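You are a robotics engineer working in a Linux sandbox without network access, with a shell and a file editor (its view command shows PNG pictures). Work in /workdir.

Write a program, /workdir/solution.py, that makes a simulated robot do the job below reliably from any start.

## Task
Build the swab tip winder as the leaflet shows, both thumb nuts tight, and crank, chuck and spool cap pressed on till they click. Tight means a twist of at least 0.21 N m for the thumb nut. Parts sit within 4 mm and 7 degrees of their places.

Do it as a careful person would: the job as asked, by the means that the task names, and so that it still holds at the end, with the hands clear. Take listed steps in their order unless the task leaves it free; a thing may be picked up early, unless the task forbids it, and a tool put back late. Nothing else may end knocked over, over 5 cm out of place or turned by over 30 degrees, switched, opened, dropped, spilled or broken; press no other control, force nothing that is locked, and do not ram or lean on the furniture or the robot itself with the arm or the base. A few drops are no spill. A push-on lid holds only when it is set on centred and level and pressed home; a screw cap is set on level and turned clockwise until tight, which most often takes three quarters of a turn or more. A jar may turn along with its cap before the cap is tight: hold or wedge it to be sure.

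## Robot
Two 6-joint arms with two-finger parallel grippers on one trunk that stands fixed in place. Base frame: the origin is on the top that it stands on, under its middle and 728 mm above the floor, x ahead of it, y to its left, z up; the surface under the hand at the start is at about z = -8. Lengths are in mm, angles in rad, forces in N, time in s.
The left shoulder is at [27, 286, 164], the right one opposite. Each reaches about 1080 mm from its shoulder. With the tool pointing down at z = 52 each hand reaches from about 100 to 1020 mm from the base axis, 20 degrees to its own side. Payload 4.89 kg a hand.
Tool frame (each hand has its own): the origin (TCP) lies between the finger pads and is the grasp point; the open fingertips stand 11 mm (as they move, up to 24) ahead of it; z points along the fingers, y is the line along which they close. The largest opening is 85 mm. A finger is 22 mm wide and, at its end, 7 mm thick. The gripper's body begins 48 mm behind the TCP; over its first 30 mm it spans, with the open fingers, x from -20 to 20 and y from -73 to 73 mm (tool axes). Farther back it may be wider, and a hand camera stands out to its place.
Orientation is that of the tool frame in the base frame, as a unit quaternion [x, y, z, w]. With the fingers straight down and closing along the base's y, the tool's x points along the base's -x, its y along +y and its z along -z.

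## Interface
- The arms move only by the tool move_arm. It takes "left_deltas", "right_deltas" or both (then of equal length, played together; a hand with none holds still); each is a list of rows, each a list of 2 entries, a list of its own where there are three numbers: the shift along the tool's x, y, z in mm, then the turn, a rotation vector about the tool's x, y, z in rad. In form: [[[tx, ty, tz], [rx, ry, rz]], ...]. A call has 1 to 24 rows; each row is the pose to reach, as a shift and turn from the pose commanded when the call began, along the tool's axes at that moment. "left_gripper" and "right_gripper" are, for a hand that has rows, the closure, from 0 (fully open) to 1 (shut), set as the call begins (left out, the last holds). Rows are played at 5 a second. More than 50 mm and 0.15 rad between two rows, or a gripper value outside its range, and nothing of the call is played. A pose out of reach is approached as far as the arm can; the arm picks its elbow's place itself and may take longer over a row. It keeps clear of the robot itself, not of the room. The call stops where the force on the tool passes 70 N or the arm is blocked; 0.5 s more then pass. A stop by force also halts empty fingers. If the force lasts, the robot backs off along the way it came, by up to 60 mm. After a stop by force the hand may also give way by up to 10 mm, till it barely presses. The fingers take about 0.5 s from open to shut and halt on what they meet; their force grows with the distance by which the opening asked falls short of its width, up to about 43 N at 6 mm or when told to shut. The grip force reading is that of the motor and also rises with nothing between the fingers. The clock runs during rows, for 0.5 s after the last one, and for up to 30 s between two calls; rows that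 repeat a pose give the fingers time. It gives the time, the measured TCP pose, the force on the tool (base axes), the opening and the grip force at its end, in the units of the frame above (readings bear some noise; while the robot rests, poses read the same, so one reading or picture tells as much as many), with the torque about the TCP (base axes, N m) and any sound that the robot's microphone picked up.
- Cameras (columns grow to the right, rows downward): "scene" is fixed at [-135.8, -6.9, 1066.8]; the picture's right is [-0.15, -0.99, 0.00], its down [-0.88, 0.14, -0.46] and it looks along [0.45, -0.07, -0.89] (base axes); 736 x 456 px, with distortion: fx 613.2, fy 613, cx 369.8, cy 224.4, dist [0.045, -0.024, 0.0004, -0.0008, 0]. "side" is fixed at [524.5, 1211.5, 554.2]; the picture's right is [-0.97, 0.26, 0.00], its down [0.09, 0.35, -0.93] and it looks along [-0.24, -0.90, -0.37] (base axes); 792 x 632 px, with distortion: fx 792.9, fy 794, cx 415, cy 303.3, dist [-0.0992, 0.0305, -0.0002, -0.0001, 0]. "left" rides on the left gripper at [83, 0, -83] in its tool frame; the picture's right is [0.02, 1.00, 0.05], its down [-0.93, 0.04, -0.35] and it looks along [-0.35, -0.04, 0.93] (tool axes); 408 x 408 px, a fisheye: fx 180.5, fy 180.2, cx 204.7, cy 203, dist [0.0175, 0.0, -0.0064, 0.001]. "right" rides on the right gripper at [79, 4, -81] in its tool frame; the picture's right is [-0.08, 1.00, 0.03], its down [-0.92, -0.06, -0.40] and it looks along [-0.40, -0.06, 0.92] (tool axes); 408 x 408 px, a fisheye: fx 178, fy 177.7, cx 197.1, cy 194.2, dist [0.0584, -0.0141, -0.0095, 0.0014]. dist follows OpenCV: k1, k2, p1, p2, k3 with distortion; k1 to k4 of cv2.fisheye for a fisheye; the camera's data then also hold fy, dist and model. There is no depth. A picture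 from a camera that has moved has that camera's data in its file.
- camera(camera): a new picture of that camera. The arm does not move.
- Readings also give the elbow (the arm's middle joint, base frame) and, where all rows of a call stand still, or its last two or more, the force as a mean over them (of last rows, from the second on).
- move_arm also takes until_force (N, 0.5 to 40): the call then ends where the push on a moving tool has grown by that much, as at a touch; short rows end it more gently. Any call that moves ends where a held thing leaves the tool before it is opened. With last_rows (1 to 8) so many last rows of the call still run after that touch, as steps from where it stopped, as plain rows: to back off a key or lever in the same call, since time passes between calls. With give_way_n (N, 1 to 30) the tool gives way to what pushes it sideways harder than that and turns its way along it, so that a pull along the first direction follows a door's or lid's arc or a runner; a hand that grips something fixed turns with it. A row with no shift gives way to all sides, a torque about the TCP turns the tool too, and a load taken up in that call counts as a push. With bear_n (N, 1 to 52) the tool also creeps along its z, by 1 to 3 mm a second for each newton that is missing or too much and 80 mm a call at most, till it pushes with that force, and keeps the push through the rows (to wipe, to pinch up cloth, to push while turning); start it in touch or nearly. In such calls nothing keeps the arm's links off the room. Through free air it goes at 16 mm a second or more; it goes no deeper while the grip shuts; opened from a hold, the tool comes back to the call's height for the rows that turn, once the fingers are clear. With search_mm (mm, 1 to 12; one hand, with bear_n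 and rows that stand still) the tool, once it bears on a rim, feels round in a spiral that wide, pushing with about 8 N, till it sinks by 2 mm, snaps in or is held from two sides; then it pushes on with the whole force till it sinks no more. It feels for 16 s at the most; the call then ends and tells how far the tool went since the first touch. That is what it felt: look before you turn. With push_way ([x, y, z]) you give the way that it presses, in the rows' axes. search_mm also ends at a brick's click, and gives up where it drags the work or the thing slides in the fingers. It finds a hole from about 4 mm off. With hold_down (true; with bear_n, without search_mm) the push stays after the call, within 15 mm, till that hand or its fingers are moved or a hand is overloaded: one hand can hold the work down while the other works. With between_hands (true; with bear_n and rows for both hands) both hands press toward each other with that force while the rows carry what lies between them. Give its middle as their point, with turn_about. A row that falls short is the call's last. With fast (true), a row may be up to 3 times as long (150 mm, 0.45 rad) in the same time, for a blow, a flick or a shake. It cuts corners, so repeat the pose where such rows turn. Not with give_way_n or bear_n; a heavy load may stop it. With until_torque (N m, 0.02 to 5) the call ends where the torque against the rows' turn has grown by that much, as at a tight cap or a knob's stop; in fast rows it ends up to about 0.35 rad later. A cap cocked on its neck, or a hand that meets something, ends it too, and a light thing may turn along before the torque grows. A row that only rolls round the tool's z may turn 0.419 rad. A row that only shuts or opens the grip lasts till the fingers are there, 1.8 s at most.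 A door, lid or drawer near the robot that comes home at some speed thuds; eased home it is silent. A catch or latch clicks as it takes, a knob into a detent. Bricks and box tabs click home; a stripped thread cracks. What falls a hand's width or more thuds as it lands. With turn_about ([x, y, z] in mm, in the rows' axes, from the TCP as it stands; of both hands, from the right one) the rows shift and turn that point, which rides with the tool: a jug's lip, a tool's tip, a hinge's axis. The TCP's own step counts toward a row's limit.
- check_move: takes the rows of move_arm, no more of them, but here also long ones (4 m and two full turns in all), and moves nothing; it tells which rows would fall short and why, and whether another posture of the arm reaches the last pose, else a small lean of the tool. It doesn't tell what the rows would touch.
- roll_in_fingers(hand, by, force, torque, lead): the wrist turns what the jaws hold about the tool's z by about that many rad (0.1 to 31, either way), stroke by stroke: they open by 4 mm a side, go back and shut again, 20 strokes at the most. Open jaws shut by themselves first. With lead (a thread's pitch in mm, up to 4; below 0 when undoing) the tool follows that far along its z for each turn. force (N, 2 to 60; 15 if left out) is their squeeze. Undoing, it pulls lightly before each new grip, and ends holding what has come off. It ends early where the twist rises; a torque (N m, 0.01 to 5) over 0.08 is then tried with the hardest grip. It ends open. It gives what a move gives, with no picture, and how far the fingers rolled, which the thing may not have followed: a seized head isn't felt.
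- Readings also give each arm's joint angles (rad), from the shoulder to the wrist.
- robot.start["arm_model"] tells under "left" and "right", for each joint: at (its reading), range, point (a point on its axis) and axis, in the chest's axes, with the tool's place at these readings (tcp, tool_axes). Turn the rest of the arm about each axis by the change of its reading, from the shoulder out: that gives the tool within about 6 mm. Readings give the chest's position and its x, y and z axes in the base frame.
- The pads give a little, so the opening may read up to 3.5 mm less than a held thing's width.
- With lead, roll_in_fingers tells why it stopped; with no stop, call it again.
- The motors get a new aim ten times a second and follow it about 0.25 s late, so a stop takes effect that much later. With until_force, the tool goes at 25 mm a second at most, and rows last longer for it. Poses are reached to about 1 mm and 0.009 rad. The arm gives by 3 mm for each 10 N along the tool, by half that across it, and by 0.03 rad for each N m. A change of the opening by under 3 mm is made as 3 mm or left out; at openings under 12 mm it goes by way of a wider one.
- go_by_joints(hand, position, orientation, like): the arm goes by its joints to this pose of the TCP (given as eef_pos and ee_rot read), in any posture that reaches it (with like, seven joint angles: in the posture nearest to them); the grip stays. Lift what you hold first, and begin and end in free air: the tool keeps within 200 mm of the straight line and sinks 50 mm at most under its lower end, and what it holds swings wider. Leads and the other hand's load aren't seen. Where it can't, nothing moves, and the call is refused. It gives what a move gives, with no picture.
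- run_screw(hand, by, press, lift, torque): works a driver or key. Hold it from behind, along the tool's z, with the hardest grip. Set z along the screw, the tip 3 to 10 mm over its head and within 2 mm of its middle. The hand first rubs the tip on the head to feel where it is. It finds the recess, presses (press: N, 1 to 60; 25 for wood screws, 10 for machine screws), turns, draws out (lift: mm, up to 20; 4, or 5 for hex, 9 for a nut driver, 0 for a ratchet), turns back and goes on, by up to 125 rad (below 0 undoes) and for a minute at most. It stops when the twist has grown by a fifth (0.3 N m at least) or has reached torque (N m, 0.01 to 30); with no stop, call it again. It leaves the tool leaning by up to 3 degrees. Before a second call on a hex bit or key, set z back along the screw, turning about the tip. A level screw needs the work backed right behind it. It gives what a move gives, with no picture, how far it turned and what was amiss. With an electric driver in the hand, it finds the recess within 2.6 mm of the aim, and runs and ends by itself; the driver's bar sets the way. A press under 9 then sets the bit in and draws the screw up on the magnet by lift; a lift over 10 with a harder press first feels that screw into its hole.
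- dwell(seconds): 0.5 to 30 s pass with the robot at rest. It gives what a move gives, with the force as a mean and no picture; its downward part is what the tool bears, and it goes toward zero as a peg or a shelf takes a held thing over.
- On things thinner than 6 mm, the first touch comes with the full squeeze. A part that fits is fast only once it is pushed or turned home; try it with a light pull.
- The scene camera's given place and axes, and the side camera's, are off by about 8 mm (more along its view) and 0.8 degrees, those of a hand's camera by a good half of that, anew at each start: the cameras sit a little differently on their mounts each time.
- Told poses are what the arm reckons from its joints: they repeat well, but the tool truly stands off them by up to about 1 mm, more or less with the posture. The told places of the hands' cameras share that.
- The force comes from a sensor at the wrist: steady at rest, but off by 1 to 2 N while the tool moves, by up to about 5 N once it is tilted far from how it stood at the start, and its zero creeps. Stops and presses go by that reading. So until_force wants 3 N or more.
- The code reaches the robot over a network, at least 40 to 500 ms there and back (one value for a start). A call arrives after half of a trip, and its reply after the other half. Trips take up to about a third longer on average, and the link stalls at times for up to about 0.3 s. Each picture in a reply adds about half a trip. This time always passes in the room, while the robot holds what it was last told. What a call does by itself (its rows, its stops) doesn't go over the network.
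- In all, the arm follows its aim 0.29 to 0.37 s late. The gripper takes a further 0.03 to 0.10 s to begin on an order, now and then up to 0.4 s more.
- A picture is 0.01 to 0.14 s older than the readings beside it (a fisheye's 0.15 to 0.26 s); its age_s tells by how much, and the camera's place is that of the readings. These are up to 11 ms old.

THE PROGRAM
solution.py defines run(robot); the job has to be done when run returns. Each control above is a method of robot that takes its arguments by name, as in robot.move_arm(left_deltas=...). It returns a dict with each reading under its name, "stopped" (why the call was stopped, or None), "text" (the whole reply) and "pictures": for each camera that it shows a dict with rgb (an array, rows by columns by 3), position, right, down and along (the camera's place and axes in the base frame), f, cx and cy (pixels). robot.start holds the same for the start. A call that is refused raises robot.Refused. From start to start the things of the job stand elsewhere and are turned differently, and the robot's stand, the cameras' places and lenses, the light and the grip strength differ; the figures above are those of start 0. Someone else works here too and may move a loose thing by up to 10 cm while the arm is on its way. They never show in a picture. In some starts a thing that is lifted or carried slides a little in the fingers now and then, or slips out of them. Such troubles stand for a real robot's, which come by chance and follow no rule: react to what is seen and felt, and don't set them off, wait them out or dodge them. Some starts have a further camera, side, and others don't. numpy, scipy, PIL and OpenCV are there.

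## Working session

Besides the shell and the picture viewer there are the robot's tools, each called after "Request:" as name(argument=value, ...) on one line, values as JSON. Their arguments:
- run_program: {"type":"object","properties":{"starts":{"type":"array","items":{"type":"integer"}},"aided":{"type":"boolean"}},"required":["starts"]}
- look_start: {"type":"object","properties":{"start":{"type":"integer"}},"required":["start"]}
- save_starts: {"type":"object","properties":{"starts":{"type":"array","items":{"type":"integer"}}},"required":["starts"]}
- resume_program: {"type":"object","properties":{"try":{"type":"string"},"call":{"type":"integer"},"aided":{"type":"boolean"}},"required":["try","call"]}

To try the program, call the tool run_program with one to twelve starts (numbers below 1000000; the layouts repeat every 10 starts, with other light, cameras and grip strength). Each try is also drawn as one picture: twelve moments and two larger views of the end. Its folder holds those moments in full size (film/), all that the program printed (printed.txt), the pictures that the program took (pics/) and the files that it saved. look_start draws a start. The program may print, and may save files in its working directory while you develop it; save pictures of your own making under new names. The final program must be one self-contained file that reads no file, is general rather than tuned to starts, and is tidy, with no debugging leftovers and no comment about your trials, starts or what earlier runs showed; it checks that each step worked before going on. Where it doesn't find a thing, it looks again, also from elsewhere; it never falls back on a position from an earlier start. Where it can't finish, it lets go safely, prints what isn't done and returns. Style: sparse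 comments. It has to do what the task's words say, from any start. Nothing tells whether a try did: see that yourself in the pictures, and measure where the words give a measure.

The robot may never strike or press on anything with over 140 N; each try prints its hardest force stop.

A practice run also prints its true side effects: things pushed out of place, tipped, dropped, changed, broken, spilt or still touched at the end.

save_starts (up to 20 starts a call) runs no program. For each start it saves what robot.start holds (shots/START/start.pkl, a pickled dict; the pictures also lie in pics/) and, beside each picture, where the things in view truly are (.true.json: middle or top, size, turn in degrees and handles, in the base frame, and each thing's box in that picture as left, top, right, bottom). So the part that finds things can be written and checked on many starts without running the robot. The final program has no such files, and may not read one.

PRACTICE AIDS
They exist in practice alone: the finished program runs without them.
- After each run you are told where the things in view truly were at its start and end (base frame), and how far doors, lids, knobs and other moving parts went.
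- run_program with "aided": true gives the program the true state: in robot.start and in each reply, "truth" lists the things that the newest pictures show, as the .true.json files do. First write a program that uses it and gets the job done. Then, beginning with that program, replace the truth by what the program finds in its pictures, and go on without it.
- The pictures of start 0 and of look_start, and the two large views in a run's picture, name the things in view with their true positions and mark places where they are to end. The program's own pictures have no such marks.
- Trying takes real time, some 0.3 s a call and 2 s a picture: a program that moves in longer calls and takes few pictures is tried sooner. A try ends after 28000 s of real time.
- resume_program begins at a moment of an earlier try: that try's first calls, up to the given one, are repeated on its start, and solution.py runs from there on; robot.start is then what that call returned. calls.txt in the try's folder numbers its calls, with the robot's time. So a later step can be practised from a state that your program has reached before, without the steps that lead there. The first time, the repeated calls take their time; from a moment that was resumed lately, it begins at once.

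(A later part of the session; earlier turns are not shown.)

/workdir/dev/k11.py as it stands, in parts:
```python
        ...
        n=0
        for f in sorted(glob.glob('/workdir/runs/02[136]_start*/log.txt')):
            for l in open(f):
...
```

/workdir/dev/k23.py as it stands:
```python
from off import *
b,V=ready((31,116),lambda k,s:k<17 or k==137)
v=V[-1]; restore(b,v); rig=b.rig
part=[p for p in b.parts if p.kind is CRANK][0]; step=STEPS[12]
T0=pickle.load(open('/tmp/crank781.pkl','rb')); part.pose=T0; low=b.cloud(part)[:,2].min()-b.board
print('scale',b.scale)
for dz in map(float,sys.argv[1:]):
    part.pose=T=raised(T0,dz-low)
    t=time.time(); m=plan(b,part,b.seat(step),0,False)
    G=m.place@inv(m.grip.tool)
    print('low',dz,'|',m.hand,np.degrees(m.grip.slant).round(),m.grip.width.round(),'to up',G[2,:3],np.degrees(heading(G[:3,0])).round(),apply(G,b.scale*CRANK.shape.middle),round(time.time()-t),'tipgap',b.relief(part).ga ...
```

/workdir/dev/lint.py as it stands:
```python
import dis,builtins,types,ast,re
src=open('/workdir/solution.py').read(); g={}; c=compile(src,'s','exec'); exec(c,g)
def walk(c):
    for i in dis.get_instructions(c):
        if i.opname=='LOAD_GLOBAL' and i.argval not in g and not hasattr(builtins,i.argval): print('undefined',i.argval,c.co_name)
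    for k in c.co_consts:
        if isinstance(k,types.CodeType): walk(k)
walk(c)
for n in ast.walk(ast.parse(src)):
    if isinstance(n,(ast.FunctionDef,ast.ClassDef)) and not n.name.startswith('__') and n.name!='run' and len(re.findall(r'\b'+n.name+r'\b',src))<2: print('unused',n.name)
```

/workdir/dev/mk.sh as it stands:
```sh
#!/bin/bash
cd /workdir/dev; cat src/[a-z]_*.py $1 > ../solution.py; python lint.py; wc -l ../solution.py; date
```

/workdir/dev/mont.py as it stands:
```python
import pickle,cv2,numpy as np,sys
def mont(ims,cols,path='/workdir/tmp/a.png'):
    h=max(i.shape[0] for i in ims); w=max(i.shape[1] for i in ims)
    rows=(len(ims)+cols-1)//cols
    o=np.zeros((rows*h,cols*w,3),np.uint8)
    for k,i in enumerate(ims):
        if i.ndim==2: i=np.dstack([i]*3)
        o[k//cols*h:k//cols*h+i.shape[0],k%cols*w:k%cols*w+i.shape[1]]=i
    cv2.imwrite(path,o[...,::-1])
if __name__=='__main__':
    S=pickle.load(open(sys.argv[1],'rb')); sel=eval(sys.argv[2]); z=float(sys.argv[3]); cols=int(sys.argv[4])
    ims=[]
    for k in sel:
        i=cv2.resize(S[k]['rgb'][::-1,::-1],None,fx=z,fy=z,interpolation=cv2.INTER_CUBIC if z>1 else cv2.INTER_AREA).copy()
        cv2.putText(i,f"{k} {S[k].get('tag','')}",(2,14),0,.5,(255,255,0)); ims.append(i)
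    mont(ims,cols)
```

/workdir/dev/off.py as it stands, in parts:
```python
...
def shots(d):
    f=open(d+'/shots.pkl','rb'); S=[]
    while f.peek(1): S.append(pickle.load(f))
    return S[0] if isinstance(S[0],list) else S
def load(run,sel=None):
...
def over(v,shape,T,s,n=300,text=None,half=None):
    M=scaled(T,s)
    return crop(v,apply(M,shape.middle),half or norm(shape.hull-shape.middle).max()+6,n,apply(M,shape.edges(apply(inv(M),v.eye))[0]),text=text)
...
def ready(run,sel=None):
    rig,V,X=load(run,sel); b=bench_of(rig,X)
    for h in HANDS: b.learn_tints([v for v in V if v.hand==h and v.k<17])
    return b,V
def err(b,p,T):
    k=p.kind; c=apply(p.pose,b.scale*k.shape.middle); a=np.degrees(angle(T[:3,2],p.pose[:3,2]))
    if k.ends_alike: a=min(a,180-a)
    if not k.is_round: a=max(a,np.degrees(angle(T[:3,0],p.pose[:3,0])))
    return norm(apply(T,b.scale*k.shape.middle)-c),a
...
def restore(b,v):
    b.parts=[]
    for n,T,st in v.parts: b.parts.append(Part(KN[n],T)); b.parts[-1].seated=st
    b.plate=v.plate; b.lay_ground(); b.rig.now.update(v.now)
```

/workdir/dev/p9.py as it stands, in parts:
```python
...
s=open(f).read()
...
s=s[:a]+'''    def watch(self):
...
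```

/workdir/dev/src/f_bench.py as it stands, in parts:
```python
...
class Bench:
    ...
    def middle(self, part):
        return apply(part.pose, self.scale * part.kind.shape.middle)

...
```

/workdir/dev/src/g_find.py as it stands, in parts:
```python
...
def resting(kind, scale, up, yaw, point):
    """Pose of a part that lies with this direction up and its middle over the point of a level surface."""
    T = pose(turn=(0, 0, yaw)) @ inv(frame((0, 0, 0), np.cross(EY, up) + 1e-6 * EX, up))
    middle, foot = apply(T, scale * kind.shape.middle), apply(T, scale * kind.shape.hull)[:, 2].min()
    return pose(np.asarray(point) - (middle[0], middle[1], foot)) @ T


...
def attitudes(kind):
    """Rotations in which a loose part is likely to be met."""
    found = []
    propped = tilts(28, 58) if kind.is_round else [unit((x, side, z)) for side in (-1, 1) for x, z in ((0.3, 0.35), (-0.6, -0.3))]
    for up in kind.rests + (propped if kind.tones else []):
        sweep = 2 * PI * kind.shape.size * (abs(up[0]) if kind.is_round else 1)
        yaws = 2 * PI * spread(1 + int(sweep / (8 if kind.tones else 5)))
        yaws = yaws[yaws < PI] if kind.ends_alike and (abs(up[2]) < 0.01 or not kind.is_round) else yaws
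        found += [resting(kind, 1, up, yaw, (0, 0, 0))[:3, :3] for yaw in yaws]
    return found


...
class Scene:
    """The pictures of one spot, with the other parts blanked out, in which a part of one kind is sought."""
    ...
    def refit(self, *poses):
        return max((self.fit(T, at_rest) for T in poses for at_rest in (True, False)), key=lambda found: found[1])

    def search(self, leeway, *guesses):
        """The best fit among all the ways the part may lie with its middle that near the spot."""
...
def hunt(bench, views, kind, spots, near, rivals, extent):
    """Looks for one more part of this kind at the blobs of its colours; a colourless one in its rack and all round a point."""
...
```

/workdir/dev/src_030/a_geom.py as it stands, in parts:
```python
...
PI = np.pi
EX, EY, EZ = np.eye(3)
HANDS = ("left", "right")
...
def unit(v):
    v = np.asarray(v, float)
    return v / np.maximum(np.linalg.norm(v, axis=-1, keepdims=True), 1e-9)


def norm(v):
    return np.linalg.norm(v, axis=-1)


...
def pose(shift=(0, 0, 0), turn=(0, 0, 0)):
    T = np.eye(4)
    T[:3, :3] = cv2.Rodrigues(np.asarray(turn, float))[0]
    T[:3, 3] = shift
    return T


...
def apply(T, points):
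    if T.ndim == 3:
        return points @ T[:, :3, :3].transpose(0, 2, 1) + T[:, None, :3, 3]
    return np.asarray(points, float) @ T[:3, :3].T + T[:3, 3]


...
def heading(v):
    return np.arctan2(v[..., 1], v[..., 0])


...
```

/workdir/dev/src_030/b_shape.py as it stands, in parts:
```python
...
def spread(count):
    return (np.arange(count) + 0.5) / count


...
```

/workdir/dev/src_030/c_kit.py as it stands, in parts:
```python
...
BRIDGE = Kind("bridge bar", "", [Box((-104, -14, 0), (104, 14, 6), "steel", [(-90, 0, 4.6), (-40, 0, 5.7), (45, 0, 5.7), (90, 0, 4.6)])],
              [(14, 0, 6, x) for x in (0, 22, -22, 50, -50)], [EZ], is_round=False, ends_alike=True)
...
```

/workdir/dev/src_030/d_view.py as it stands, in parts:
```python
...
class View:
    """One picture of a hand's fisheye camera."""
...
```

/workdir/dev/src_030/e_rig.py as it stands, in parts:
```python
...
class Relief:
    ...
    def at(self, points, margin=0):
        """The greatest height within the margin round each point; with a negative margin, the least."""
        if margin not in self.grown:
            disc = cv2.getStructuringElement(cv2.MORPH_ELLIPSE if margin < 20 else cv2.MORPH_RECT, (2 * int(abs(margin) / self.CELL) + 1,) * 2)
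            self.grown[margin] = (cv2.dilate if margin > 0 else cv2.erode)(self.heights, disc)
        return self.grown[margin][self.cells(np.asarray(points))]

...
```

View /tmp/leaflets_030.png

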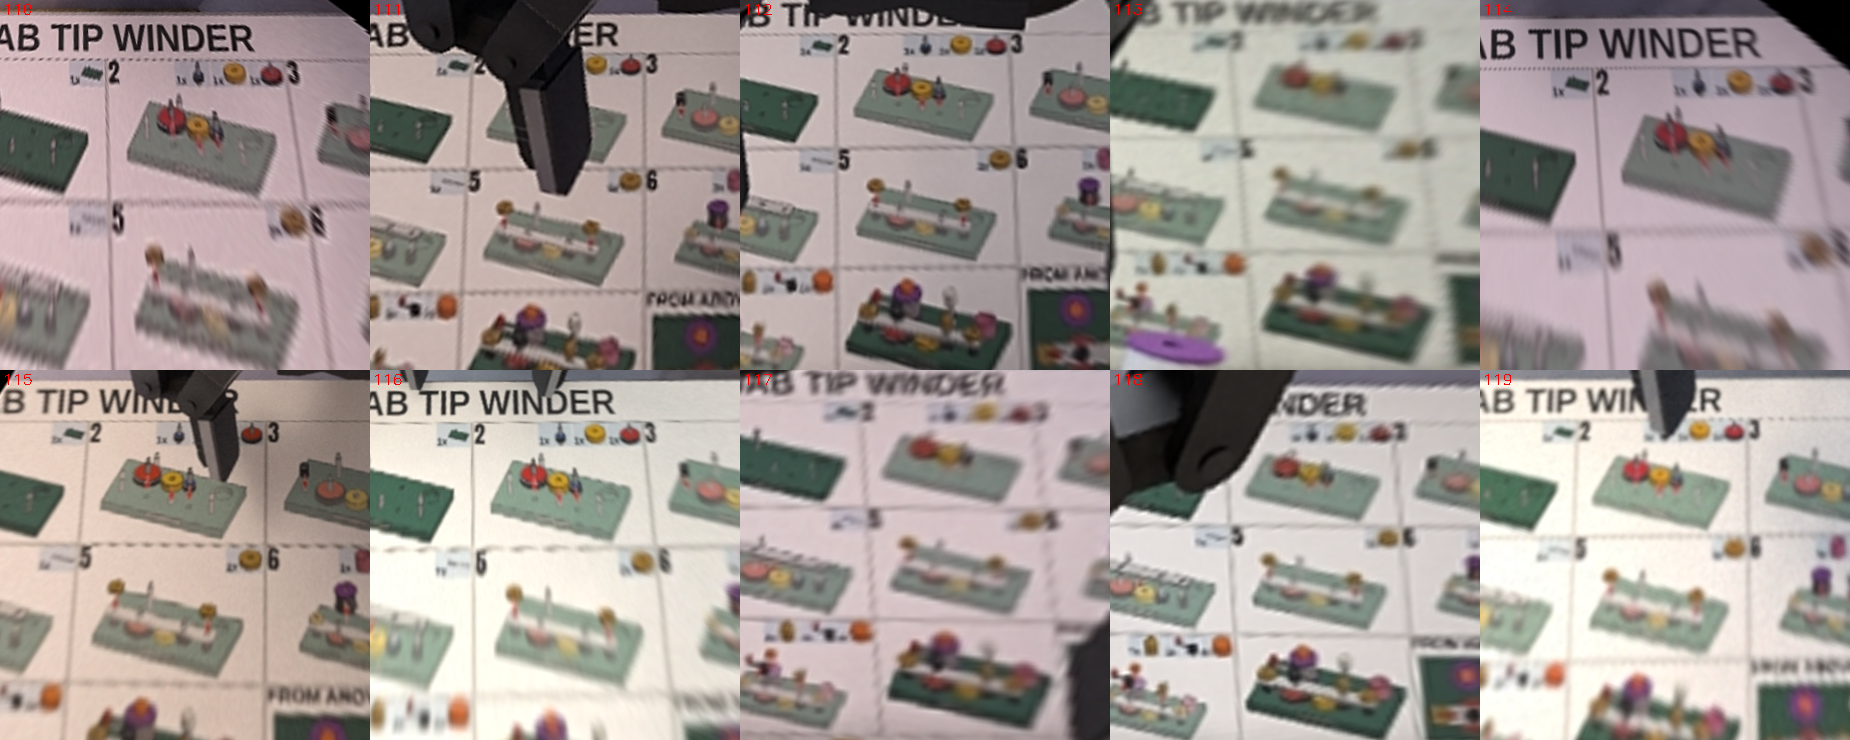

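```bash
cd /workdir/dev && export OMP_NUM_THREADS=1 OPENBLAS_NUM_THREADS=1 && sed -i 's/^    part.pose=T=raised(T0,dz-low)$/    part.pose=T=raised(T0,dz-low); part.trail.append(T)/' k23.py && python k23.py -2.5 -2.5 0; sed -n '1,/^def resting/p;/    def refit/,/^class Stock/p' src/g_find.py
```

```text
scale 0.993190613247766
low -2.5 | right 90.0 13.0 to up [-0.15 -0.99  0.  ] -171.0 [357.81 -11.68  11.89] 25 tipgap 1.45
low -2.5 | right 90.0 23.0 to up [-0.15 -0.99  0.  ] 9.0 [357.81 -11.68  11.89] 17 tipgap 3.32
low 0.0 | right 35.0 13.0 to up [0. 0. 1.] -171.0 [357.81 -11.68  21.66] 18 tipgap 2.16


# ---------------------------------------------------------------- finding parts

DOT = 1.5
RACKS = {BRIDGE: (-340, 45, -7), POST: (335, 45, 17)}


def resting(kind, scale, up, yaw, point):
    def refit(self, *poses):
        return max((self.fit(T, at_rest) for T in poses for at_rest in (True, False)), key=lambda found: found[1])

    def search(self, leeway, *guesses):
        """The best fit among all the ways the part may lie with its middle that near the spot."""
        kind, shape, spot, scale = self.kind, self.kind.shape, self.spot, self.scale
        if not self.views:
            return pose(spot), 0.0, 0.0
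        patches = [Patch(view, spot, 1.5 * shape.size + leeway + 30) for view in self.views[:4]]
        ticks = np.arange(-leeway, leeway + 1, 2.0)
        plane = spot * (1, 1, 0) + ticks[:, None, None] * EX + ticks[:, None] * EY
        low, high = self.bench.floor.at(plane, -16).min(), self.relief.at(plane, 80 if kind is BRIDGE else 16).max()
        feet = np.arange(np.clip(spot[2] - shape.size - 12, low, high), np.clip(spot[2] + 8, low, high) + 2, 3.0)

        def attempt(R):
            middles = plane + (feet - scale * ((shape.creases[:, 0] - shape.middle) @ R[2]).min())[:, None, None, None] * EZ
            scores = sum(patch.match(shape, R, scale, middles) for patch in patches)
            T = np.eye(4)
            T[:3] = np.column_stack([R, middles.reshape(-1, 3)[scores.argmax()] - scale * R @ shape.middle])
            return T, scores.max()

        tried, leaders = sorted(map(attempt, attitudes(kind)), key=lambda found: -found[1]), []
        for T, score in tried:
            if len(leaders) < 4 and all(norm((T - L)[:3, 2 * kind.is_round:3].T).max() > 0.6 and score > 0.6 * tried[0][1] for L in leaders):
                for spin in np.geomspace(6, 1.5, 12 if leaders else 36) / shape.size:
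                    nudge = pose(turn=spin * self.bench.rig.random.normal(size=3))[:3, :3]
                    T, score = max((T, score), attempt(nudge @ T[:3, :3]), key=lambda found: found[1])
                leaders.append(T)
        if kind is BRIDGE:
            leaders = [self.refit(*leaders)[0] @ pose(turn=(0, 0, a)) for a in (0, PI)]
        return self.refit(*leaders, next(T for T, _ in tried if T[2, 2] > 0.99), *guesses)


def colour_spots(bench, views):
    """For each tone, the places where the pictures agree on a blob of it, the strongest first."""
    plane = Relief.grid()[::2, ::2]
    inside, heights = bench.in_reach(plane), bench.table + np.arange(10, 95, 12)
    ceiling, blobs = bench.ground.plus([bench.cloud(p) for p in bench.parts if p.seated]).at(plane, 20) + 38, []
    for z in heights:
        total, weights = np.zeros(inside.shape + (len(TONES),), np.float32), np.full(inside.shape + (1,), 0.05, np.float32)
        for view in views:
            near = inside & (norm((plane - view.eye)[..., :2]) < 1.25 * (view.eye[2] - z))
            if near.any():
                points = plane[near] + z * EZ
                pixels = view.project(points)
                weight = (sample(view.free, pixels) * (200 / norm(points - view.eye)) ** 3)[:, None]
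                total[near] += weight * sample(view.tones, pixels) / 200
                weights[near] += weight
        agreement = (total / weights) ** 2
        agreement[on_feet(plane), TONES.index("black")] = 0
        blobs.append((blur(agreement, 1.4) - blur(agreement, 6)) * (z < ceiling)[..., None])
    spots = {}
    for tone, volume in zip(TONES, np.moveaxis(np.array(blobs), 3, 0)):
        flat = volume.max(0)
        rows, columns = np.nonzero((flat == ndimage.maximum_filter(flat, 9)) & (flat > 0.03))
        found = plane[rows, columns] + heights[volume.argmax(0)[rows, columns], None] * EZ
        spots[tone] = found[np.argsort(-flat[rows, columns])]
    return spots


def look_alike(*kinds):
    hues = [HUES[tone][0] for kind in kinds for tone in kind.tones if tone in HUES]
    return len(hues) == 2 and (np.ptp(hues) < 0.6 or all("black" in kind.tones for kind in kinds))


def hunt(bench, views, kind, spots, near, rivals, extent):
    """Looks for one more part of this kind at the blobs of its colours; a colourless one in its rack and all round a point."""
    rack = apply(bench.rig.bench, bench.scale * np.array(RACKS.get(kind, -99 * EZ)))
    if kind.tones:
        points, colours = bench.speckle(bench.parts)
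        lists = [[s for s in spots[tone] if norm((points[colours == tone] - s) * (1, 1, 0.3)).min(initial=99) > 7][:8] for tone in kind.tones]
        places, leeway = [s for group in itertools.zip_longest(*lists) for s in group if s is not None], 30 if kind is RED else 24
    else:
        steps = 56.0 * np.array(sorted(itertools.product(range(-18, 19), range(-18, 19), [0]), key=norm))
        places, leeway = near + steps[norm(steps) < extent], 32
        places[:, 2] = bench.floor.at(places) + 10
        places = [rack, *places[bench.in_reach(places)]]
    best = None, 0.0
    for spot in places:
        T, evidence, sure = Scene(bench, views, kind, spot).search(leeway)
        middle = apply(T, bench.scale * kind.shape.middle)
        sure += 0.12 * (norm(middle - rack) < 6) - 0.1 * sum(k is kind and norm(middle - p) < 30 for k, p in bench.phantoms)
        if (sure > max(best[1], 0.33) and bench.in_reach(middle)
                and all(Scene(bench, views, k, middle).search(max(10, k.shape.size - 8))[1] < evidence for k in rivals)):
            best = T, sure
        if best[1] > (0.57 if kind.tones else 0.48):
            break
    return best


class Stock:
```

```bash
cd /workdir/dev && export OMP_NUM_THREADS=1 OPENBLAS_NUM_THREADS=1 && diff -r src src_030; cat > k24.py <<'E'
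from off import *
import off,json
b,V=ready((31,113),lambda k,s:k<17 or 'bar' in s['tag'])
v=next(v for v in V if 'bar' in v.tag); restore(b,v); rig=b.rig
b.parts=[p for p in b.parts if p.kind is not BRIDGE]
def views(a,z):
    out=[]
    for f in sorted(glob.glob('/workdir/runs/030_start113/pics/*.png'),key=lambda f:int(f.split('/')[-1].split('_')[0])):
        n,h=f.split('/')[-1][:-4].split('_')
        if a<=int(n)<=z and h in HANDS:
            j=json.load(open(f[:-4]+'.json')); j['rgb']=cv2.imread(f)[...,::-1].copy(); out.append(View(j,h,rig.mounts[h],85))
    return out
old=off.attitudes
edge=[resting(BRIDGE,1,unit((0,1,z)),yaw,(0,0,0))[:3,:3] for z in (0,) for yaw in PI*spread(66)]
ims=[]
for name,att in (('old',old),('edge',lambda k:old(k)+edge)):
    off.attitudes=att
    for a,z in ((447,458),(464,514),(522,533),(598,607)):
        vs=views(a,z); t=time.time()
        T,sure=hunt(b,vs,BRIDGE,{},np.array([340,-150,15.]),set(),210)
        print(name,a,round(sure,2),None if T is None else (apply(T,b.scale*BRIDGE.shape.middle),T[2,:3],np.degrees(heading(T[:3,0])).round()),round(time.time()-t),flush=True)
        if a==598 and T is not None: ims.append(np.hstack([over(w,BRIDGE.shape,T,b.scale,330,name) for w in vs]))
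cv2.imwrite('/tmp/bar_edge.png',np.vstack(ims)[...,::-1])
E
python k24.py
```

```text
diff -r src/f_bench.py src_030/f_bench.py
27c27
<         self.kind, self.pose, self.last_seen, self.trail = kind, pose, pose[:3, 3], []
---
>         self.kind, self.pose, self.last_seen = kind, pose, pose[:3, 3]
diff -r src/g_find.py src_030/g_find.py
287d286
<         part.trail.append(T)
diff -r src/h_plan.py src_030/h_plan.py
126,130d125
< def visits(part, stances):
<     """How often the part has been found in one of these like poses."""
<     return sum(np.all(np.abs(stances - T) < (0.2, 0.2, 0.2, 6), (1, 2)).any() for T in part.trail)
< 
< 
139,140c134
<     sunk = np.clip(0.2 - bench.floor.gap(bench.cloud(part), -4), 0, 2)
<     here = raised(part.pose, sunk) @ pose(turn=heading(up) * kind.is_round * EZ)
---
>     here = part.pose @ pose(turn=heading(up) * kind.is_round * EZ)
147,148c141
<         stations += [Station(bench, choice, T @ alike, relief, extra=0.6 * visits(part, T @ alike))
<                      for T in stopovers(bench, part, relief, stages)]
---
>         stations += [Station(bench, choice, T @ alike, relief) for T in stopovers(bench, part, relief, stages)]
old 447 0.0 None 25
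old 464 0.0 None 30
old 522 0.0 None 26
old 598 0.0 None 24
edge 447 0.53 (array([ 386.64, -184.42,   17.29]), array([ 0.  ,  0.97, -0.23]), np.float64(69.0)) 8
edge 464 0.53 (array([ 385.98, -184.75,   18.55]), array([-0.  ,  0.97, -0.23]), np.float64(69.0)) 7
edge 522 0.52 (array([ 386.52, -184.43,   17.21]), array([ 0.  ,  0.97, -0.23]), np.float64(69.0)) 5
edge 598 0.63 (array([ 385.79, -183.7 ,   17.2 ]), array([ 0.  ,  0.97, -0.24]), np.float64(69.0)) 5
```

View /tmp/bar_edge.png

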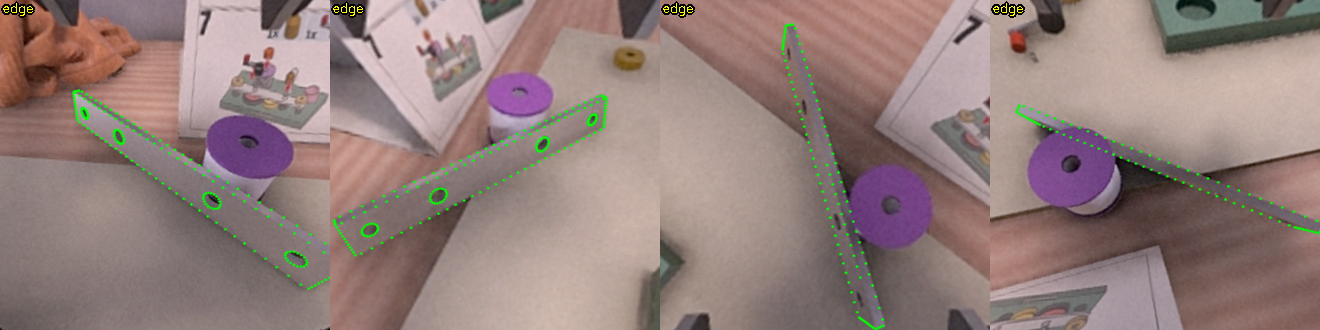

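```bash
cd /workdir/dev && export OMP_NUM_THREADS=1 OPENBLAS_NUM_THREADS=1 && python - <<'E'
def sub(p,a,b):
    s=open(p).read(); assert s.count(a)==1,(p,a,s.count(a)); open(p,'w').write(s.replace(a,b))
sub('src/g_find.py',"    for up in kind.rests + (propped if kind.tones else []):\n",
"    on_edge = list(unit([(0, 1, 0), (0, 1, 1), (0, -1, 1)])) if kind is BRIDGE else []\n    for up in kind.rests + (propped if kind.tones else on_edge):\n")
E
cat > k25.py <<'E'
from off import *
import off
new=off.attitudes
for run in [(29,81),(29,84),(29,87),(31,113)]:
    b,V=ready(run,lambda k,s:k<34)
    restore(b,V[-1]); bar=next(p for p in b.parts if p.kind is BRIDGE); b.parts.remove(bar); V=[v for v in V if 'inspect' not in v.tag]
    for name,att in (('old',lambda k:[R for R in new(k) if R[2,2]>.99]),('new',new)):
        off.attitudes=att; t=time.time()
        T,sure=hunt(b,V,BRIDGE,{},b.middle(bar),set(),210); o=f'{run} {name} {sure:.2f} err {np.array(err(b,bar,T))} {time.time()-t:.0f}s false:'
        t=time.time()
        for x,y in ((0,185),(-150,185),(150,185),(0,-95),(-200,-95),(0,65),(0,-65),(395,40),(300,230),(0,-230),(-150,-230),(200,-95)):
            spot=apply(b.rig.bench,b.scale*np.array((x,y,0.))); spot[2]=b.floor.at(spot)+10
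            T,_,sure=Scene(b,V,BRIDGE,spot).search(32); o+=f' {sure:.2f}'
        print(o,f'{time.time()-t:.0f}s',flush=True)
E
python k25.py
```

```text
(29, 81) old 0.75 err [0.54 0.11] 1s false: 0.22 0.20 0.22 0.14 0.18 0.23 0.18 0.20 0.25 0.13 0.14 0.14 11s
(29, 81) new 0.75 err [0.54 0.11] 2s false: 0.30 0.22 0.25 0.15 0.22 0.19 0.18 0.23 0.20 0.10 0.15 0.24 21s
(29, 84) old 0.73 err [0. 0.] 1s false: 0.18 0.14 0.22 0.11 0.07 0.09 0.15 0.19 0.27 0.14 0.11 0.18 11s
(29, 84) new 0.73 err [0. 0.] 2s false: 0.27 0.23 0.34 0.08 0.29 0.14 0.11 0.32 0.25 0.13 0.11 0.22 21s
(29, 87) old 0.60 err [0.01 0.  ] 1s false: 0.20 0.16 0.18 0.15 0.16 0.14 0.21 0.21 0.28 0.17 0.15 0.24 11s
(29, 87) new 0.59 err [0.02 0.01] 2s false: 0.26 0.26 0.30 0.11 0.15 0.19 0.20 0.27 0.28 0.11 0.10 0.25 21s
(31, 113) old 0.64 err [0.91 0.01] 1s false: 0.17 0.16 0.17 0.14 0.15 0.14 0.18 0.20 0.22 0.15 0.08 0.19 11s
(31, 113) new 0.64 err [0.93 0.01] 2s false: 0.26 0.30 0.08 0.22 0.29 0.14 0.19 0.21 0.29 0.11 0.09 0.22 21s
```

```bash
cd /workdir/dev && export OMP_NUM_THREADS=1 OPENBLAS_NUM_THREADS=1 && python - <<'E'
def sub(p,a,b):
    s=open(p).read(); assert s.count(a)==1,(p,a,s.count(a)); open(p,'w').write(s.replace(a,b))
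sub('src/g_find.py','''        if kind is BRIDGE:
            leaders = [self.refit(*leaders)[0] @ pose(turn=(0, 0, a)) for a in (0, PI)]
        return self.refit(*leaders, next(T for T, _ in tried if T[2, 2] > 0.99), *guesses)
''','''        best = self.refit(*leaders, next(T for T, _ in tried if T[2, 2] > 0.99), *guesses)
        return self.refit(best[0], best[0] @ pose(turn=PI * EZ)) if kind is BRIDGE else best
''')
E
cd ../runs; for f in 02[0-9]_*/log.txt; do [ -f $(dirname $f)/shots.pkl ] && grep -H "hunt bar" $f | tail -n +2; done | sed 's/\/log.txt//; s/  */ /g' | cut -c1-130
```

```text
021_start44:#325 t=531 hunt bar at [365.8 359.3 17.8] tilt 0 TRUE d=[0.2 0.7 0.2] tilt 0 [shot 72] 0.79
021_start44:#355 t=569 hunt bar at [360.9 304.6 13.2] tilt 37 TRUE d=[0.1 0.4 0.8] tilt 142 [shot 80] 0.57
022_start44:#238 t=951 hunt bar at [345.1 260.3 14.7] tilt 4 TRUE d=[-0.1 0.7 -0.7] tilt 175 [shot 55] 0.61
023_start50:#473 t=772 hunt bar at [319.6 317. 6.5] tilt 0 TRUE d=[ 0.4 -0. -0.5] tilt 0 [shot 101] 0.68
023_start52:#584 t=861 hunt bar at [259.9 127.9 21.9] tilt 6 TRUE d=[1.1 0.1 0.1] tilt 3 [shot 126] 0.76
023_start54:#469 t=851 hunt bar at [365.5 360.7 18.8] tilt 0 TRUE d=[-0.5 -0.7 -0.8] tilt 0 [shot 104] 0.79
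023_start58:#467 t=781 hunt bar at [229.8 248.8 18.1] tilt 4 TRUE d=[ 0.2 0.2 -0.1] tilt 4 [shot 105] 0.64
023_start63:#594 t=980 hunt bar at [185.8 119.7 20. ] tilt 8 TRUE d=[ 0.2 0.3 -1. ] tilt 7 [shot 123] 0.68
023_start65:#539 t=893 hunt bar at [253.1 118. 21.1] tilt 4 TRUE d=[-0.1 -0. -0.1] tilt 3 [shot 113] 0.72
023_start66:#590 t=988 hunt bar at [250.6 106. 20. ] tilt 13 TRUE d=[ 0.4 -1. -1. ] tilt 11 [shot 127] 0.64
026_start70:#622 t=1043 hunt bar at [301.3 251.8 6.9] tilt 0 TRUE d=[-0.3 0.2 -0.9] tilt 0 [shot 134] 0.69
026_start73:#546 t=1100 hunt bar at [169.5 201.1 13.5] tilt 6 TRUE d=[ 0.5 -0.1 -0.5] tilt 4 [shot 115] 0.62
026_start74:#444 t=681 hunt bar at [365.6 359. 18.9] tilt 0 TRUE d=[-0.6 -0. -0.9] tilt 0 [shot 96] 0.78
026_start75:#412 t=624 hunt bar at [227.6 249.7 16.3] tilt 0 TRUE d=[ 1.4 0.3 -1.3] tilt 0 [shot 89] 0.60
026_start77:#530 t=890 hunt bar at [197.6 257.5 19.2] tilt 0 TRUE d=[-0.6 0.5 -1.2] tilt 1 [shot 115] 0.57
026_start78:#500 t=919 hunt bar at [239.9 209.2 11.2] tilt 0 TRUE d=[ 0.1 0.8 -0.2] tilt 0 [shot 108] 0.67
026_start79:#592 t=950 hunt bar at [233.4 210.5 7.6] tilt 0 TRUE d=[-0.4 0.5 0.4] tilt 0 [shot 122] 0.60
```

```bash
cd /workdir/dev && export OMP_NUM_THREADS=1 OPENBLAS_NUM_THREADS=1 && cat > k26.py <<'E'
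from off import *
import off,os
new=off.attitudes
for f in sorted(glob.glob('/workdir/runs/02[1346]_*/log.txt')):
    d=os.path.dirname(f)
    if not os.path.exists(d+'/shots.pkl'): continue
    run=tuple(map(int,re.findall(r'\d+',d))); near=None; first=True
    for l in open(f):
        if 'LOSE bar' in l: near=np.array(re.search(r'\[(.*?)\]',l)[1].split(),float)
        if 'hunt bar at' in l:
            if first: first=False; continue
            n=int(re.search(r'shot (\d+)',l)[1]); true=np.array(re.search(r'\[(.*?)\]',l)[1].split(),float)
            b,V=ready(run,lambda k,s:k<17 or n-4<k<=n); V=V[-4:]; restore(b,V[-1]); o=f'{run} was {l.split()[-1]}'
            for name,att in (('old',lambda k:[R for R in new(k) if R[2,2]>.99]),('new',new)):
                off.attitudes=att; t=time.time()
                T,sure=hunt(b,V,BRIDGE,{},near,set(),210)
                o+=f' | {name} {sure:.2f} '+('NONE' if T is None else f'{norm(apply(T,b.scale*BRIDGE.shape.middle)-true):.1f} head {np.degrees(heading(T[:3,0])):.0f}')+f' {time.time()-t:.0f}s'
            print(o,flush=True)
E
python k26.py; sed -i "s/for name,att in (('old',old),('edge',lambda k:old(k)+edge)):/for name,att in (('new',old),):/" k24.py; python k24.py
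```

```text
(21, 44) was 0.79 | old 0.79 0.1 head -6 1s | new 0.79 0.1 head -6 1s
(21, 44) was 0.57 | old 0.66 0.1 head -18 1s | new 0.66 0.1 head -18 3s
(23, 50) was 0.68 | old 0.68 0.0 head 111 1s | new 0.68 0.0 head 111 2s
(23, 52) was 0.76 | old 0.76 0.0 head 75 1s | new 0.76 0.0 head 75 3s
(23, 54) was 0.79 | old 0.79 0.0 head -6 1s | new 0.79 0.0 head -6 1s
(23, 58) was 0.64 | old 0.64 0.0 head 170 1s | new 0.64 0.0 head 170 2s
(23, 63) was 0.68 | old 0.68 0.1 head 93 2s | new 0.68 0.1 head 93 3s
(23, 65) was 0.72 | old 0.72 0.1 head 76 1s | new 0.72 0.1 head 76 3s
(23, 66) was 0.64 | old 0.64 0.1 head 41 1s | new 0.64 0.1 head 41 2s
(26, 70) was 0.69 | old 0.69 0.0 head 51 1s | new 0.69 0.0 head 51 3s
(26, 73) was 0.62 | old 0.62 0.1 head 160 1s | new 0.62 0.1 head 160 3s
(26, 74) was 0.78 | old 0.78 0.1 head -6 1s | new 0.78 0.1 head -6 2s
(26, 75) was 0.60 | old 0.60 0.0 head -173 1s | new 0.59 0.0 head -173 1s
(26, 77) was 0.57 | old 0.57 0.1 head 154 1s | new 0.57 0.1 head 154 3s
(26, 78) was 0.67 | old 0.67 0.1 head 136 1s | new 0.67 0.1 head 136 3s
(26, 79) was 0.60 | old 0.61 0.1 head 136 1s | new 0.61 0.1 head 136 3s
new 447 0.52 (array([ 386.67, -184.54,   17.01]), array([ 0.01, -0.97,  0.23]), np.float64(69.0)) 7
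new 464 0.54 (array([ 385.98, -184.7 ,   18.57]), array([-0.  , -0.97,  0.23]), np.float64(69.0)) 10
new 522 0.51 (array([ 386.52, -184.45,   17.2 ]), array([ 0.  , -0.97,  0.23]), np.float64(69.0)) 6
new 598 0.63 (array([ 385.79, -183.71,   17.2 ]), array([ 0.  , -0.97,  0.24]), np.float64(69.0)) 7
```

```bash
cd /workdir/dev && ./mk.sh && cp ../solution.py sol_032.py && md5sum ../solution.py && df -h /workdir | tail -1
```

```text
1887 ../solution.py
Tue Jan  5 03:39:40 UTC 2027
3071e865350272600d89d6b5cebbae6f  ../solution.py
/dev/vda        252G   15G   67G  18% /
```

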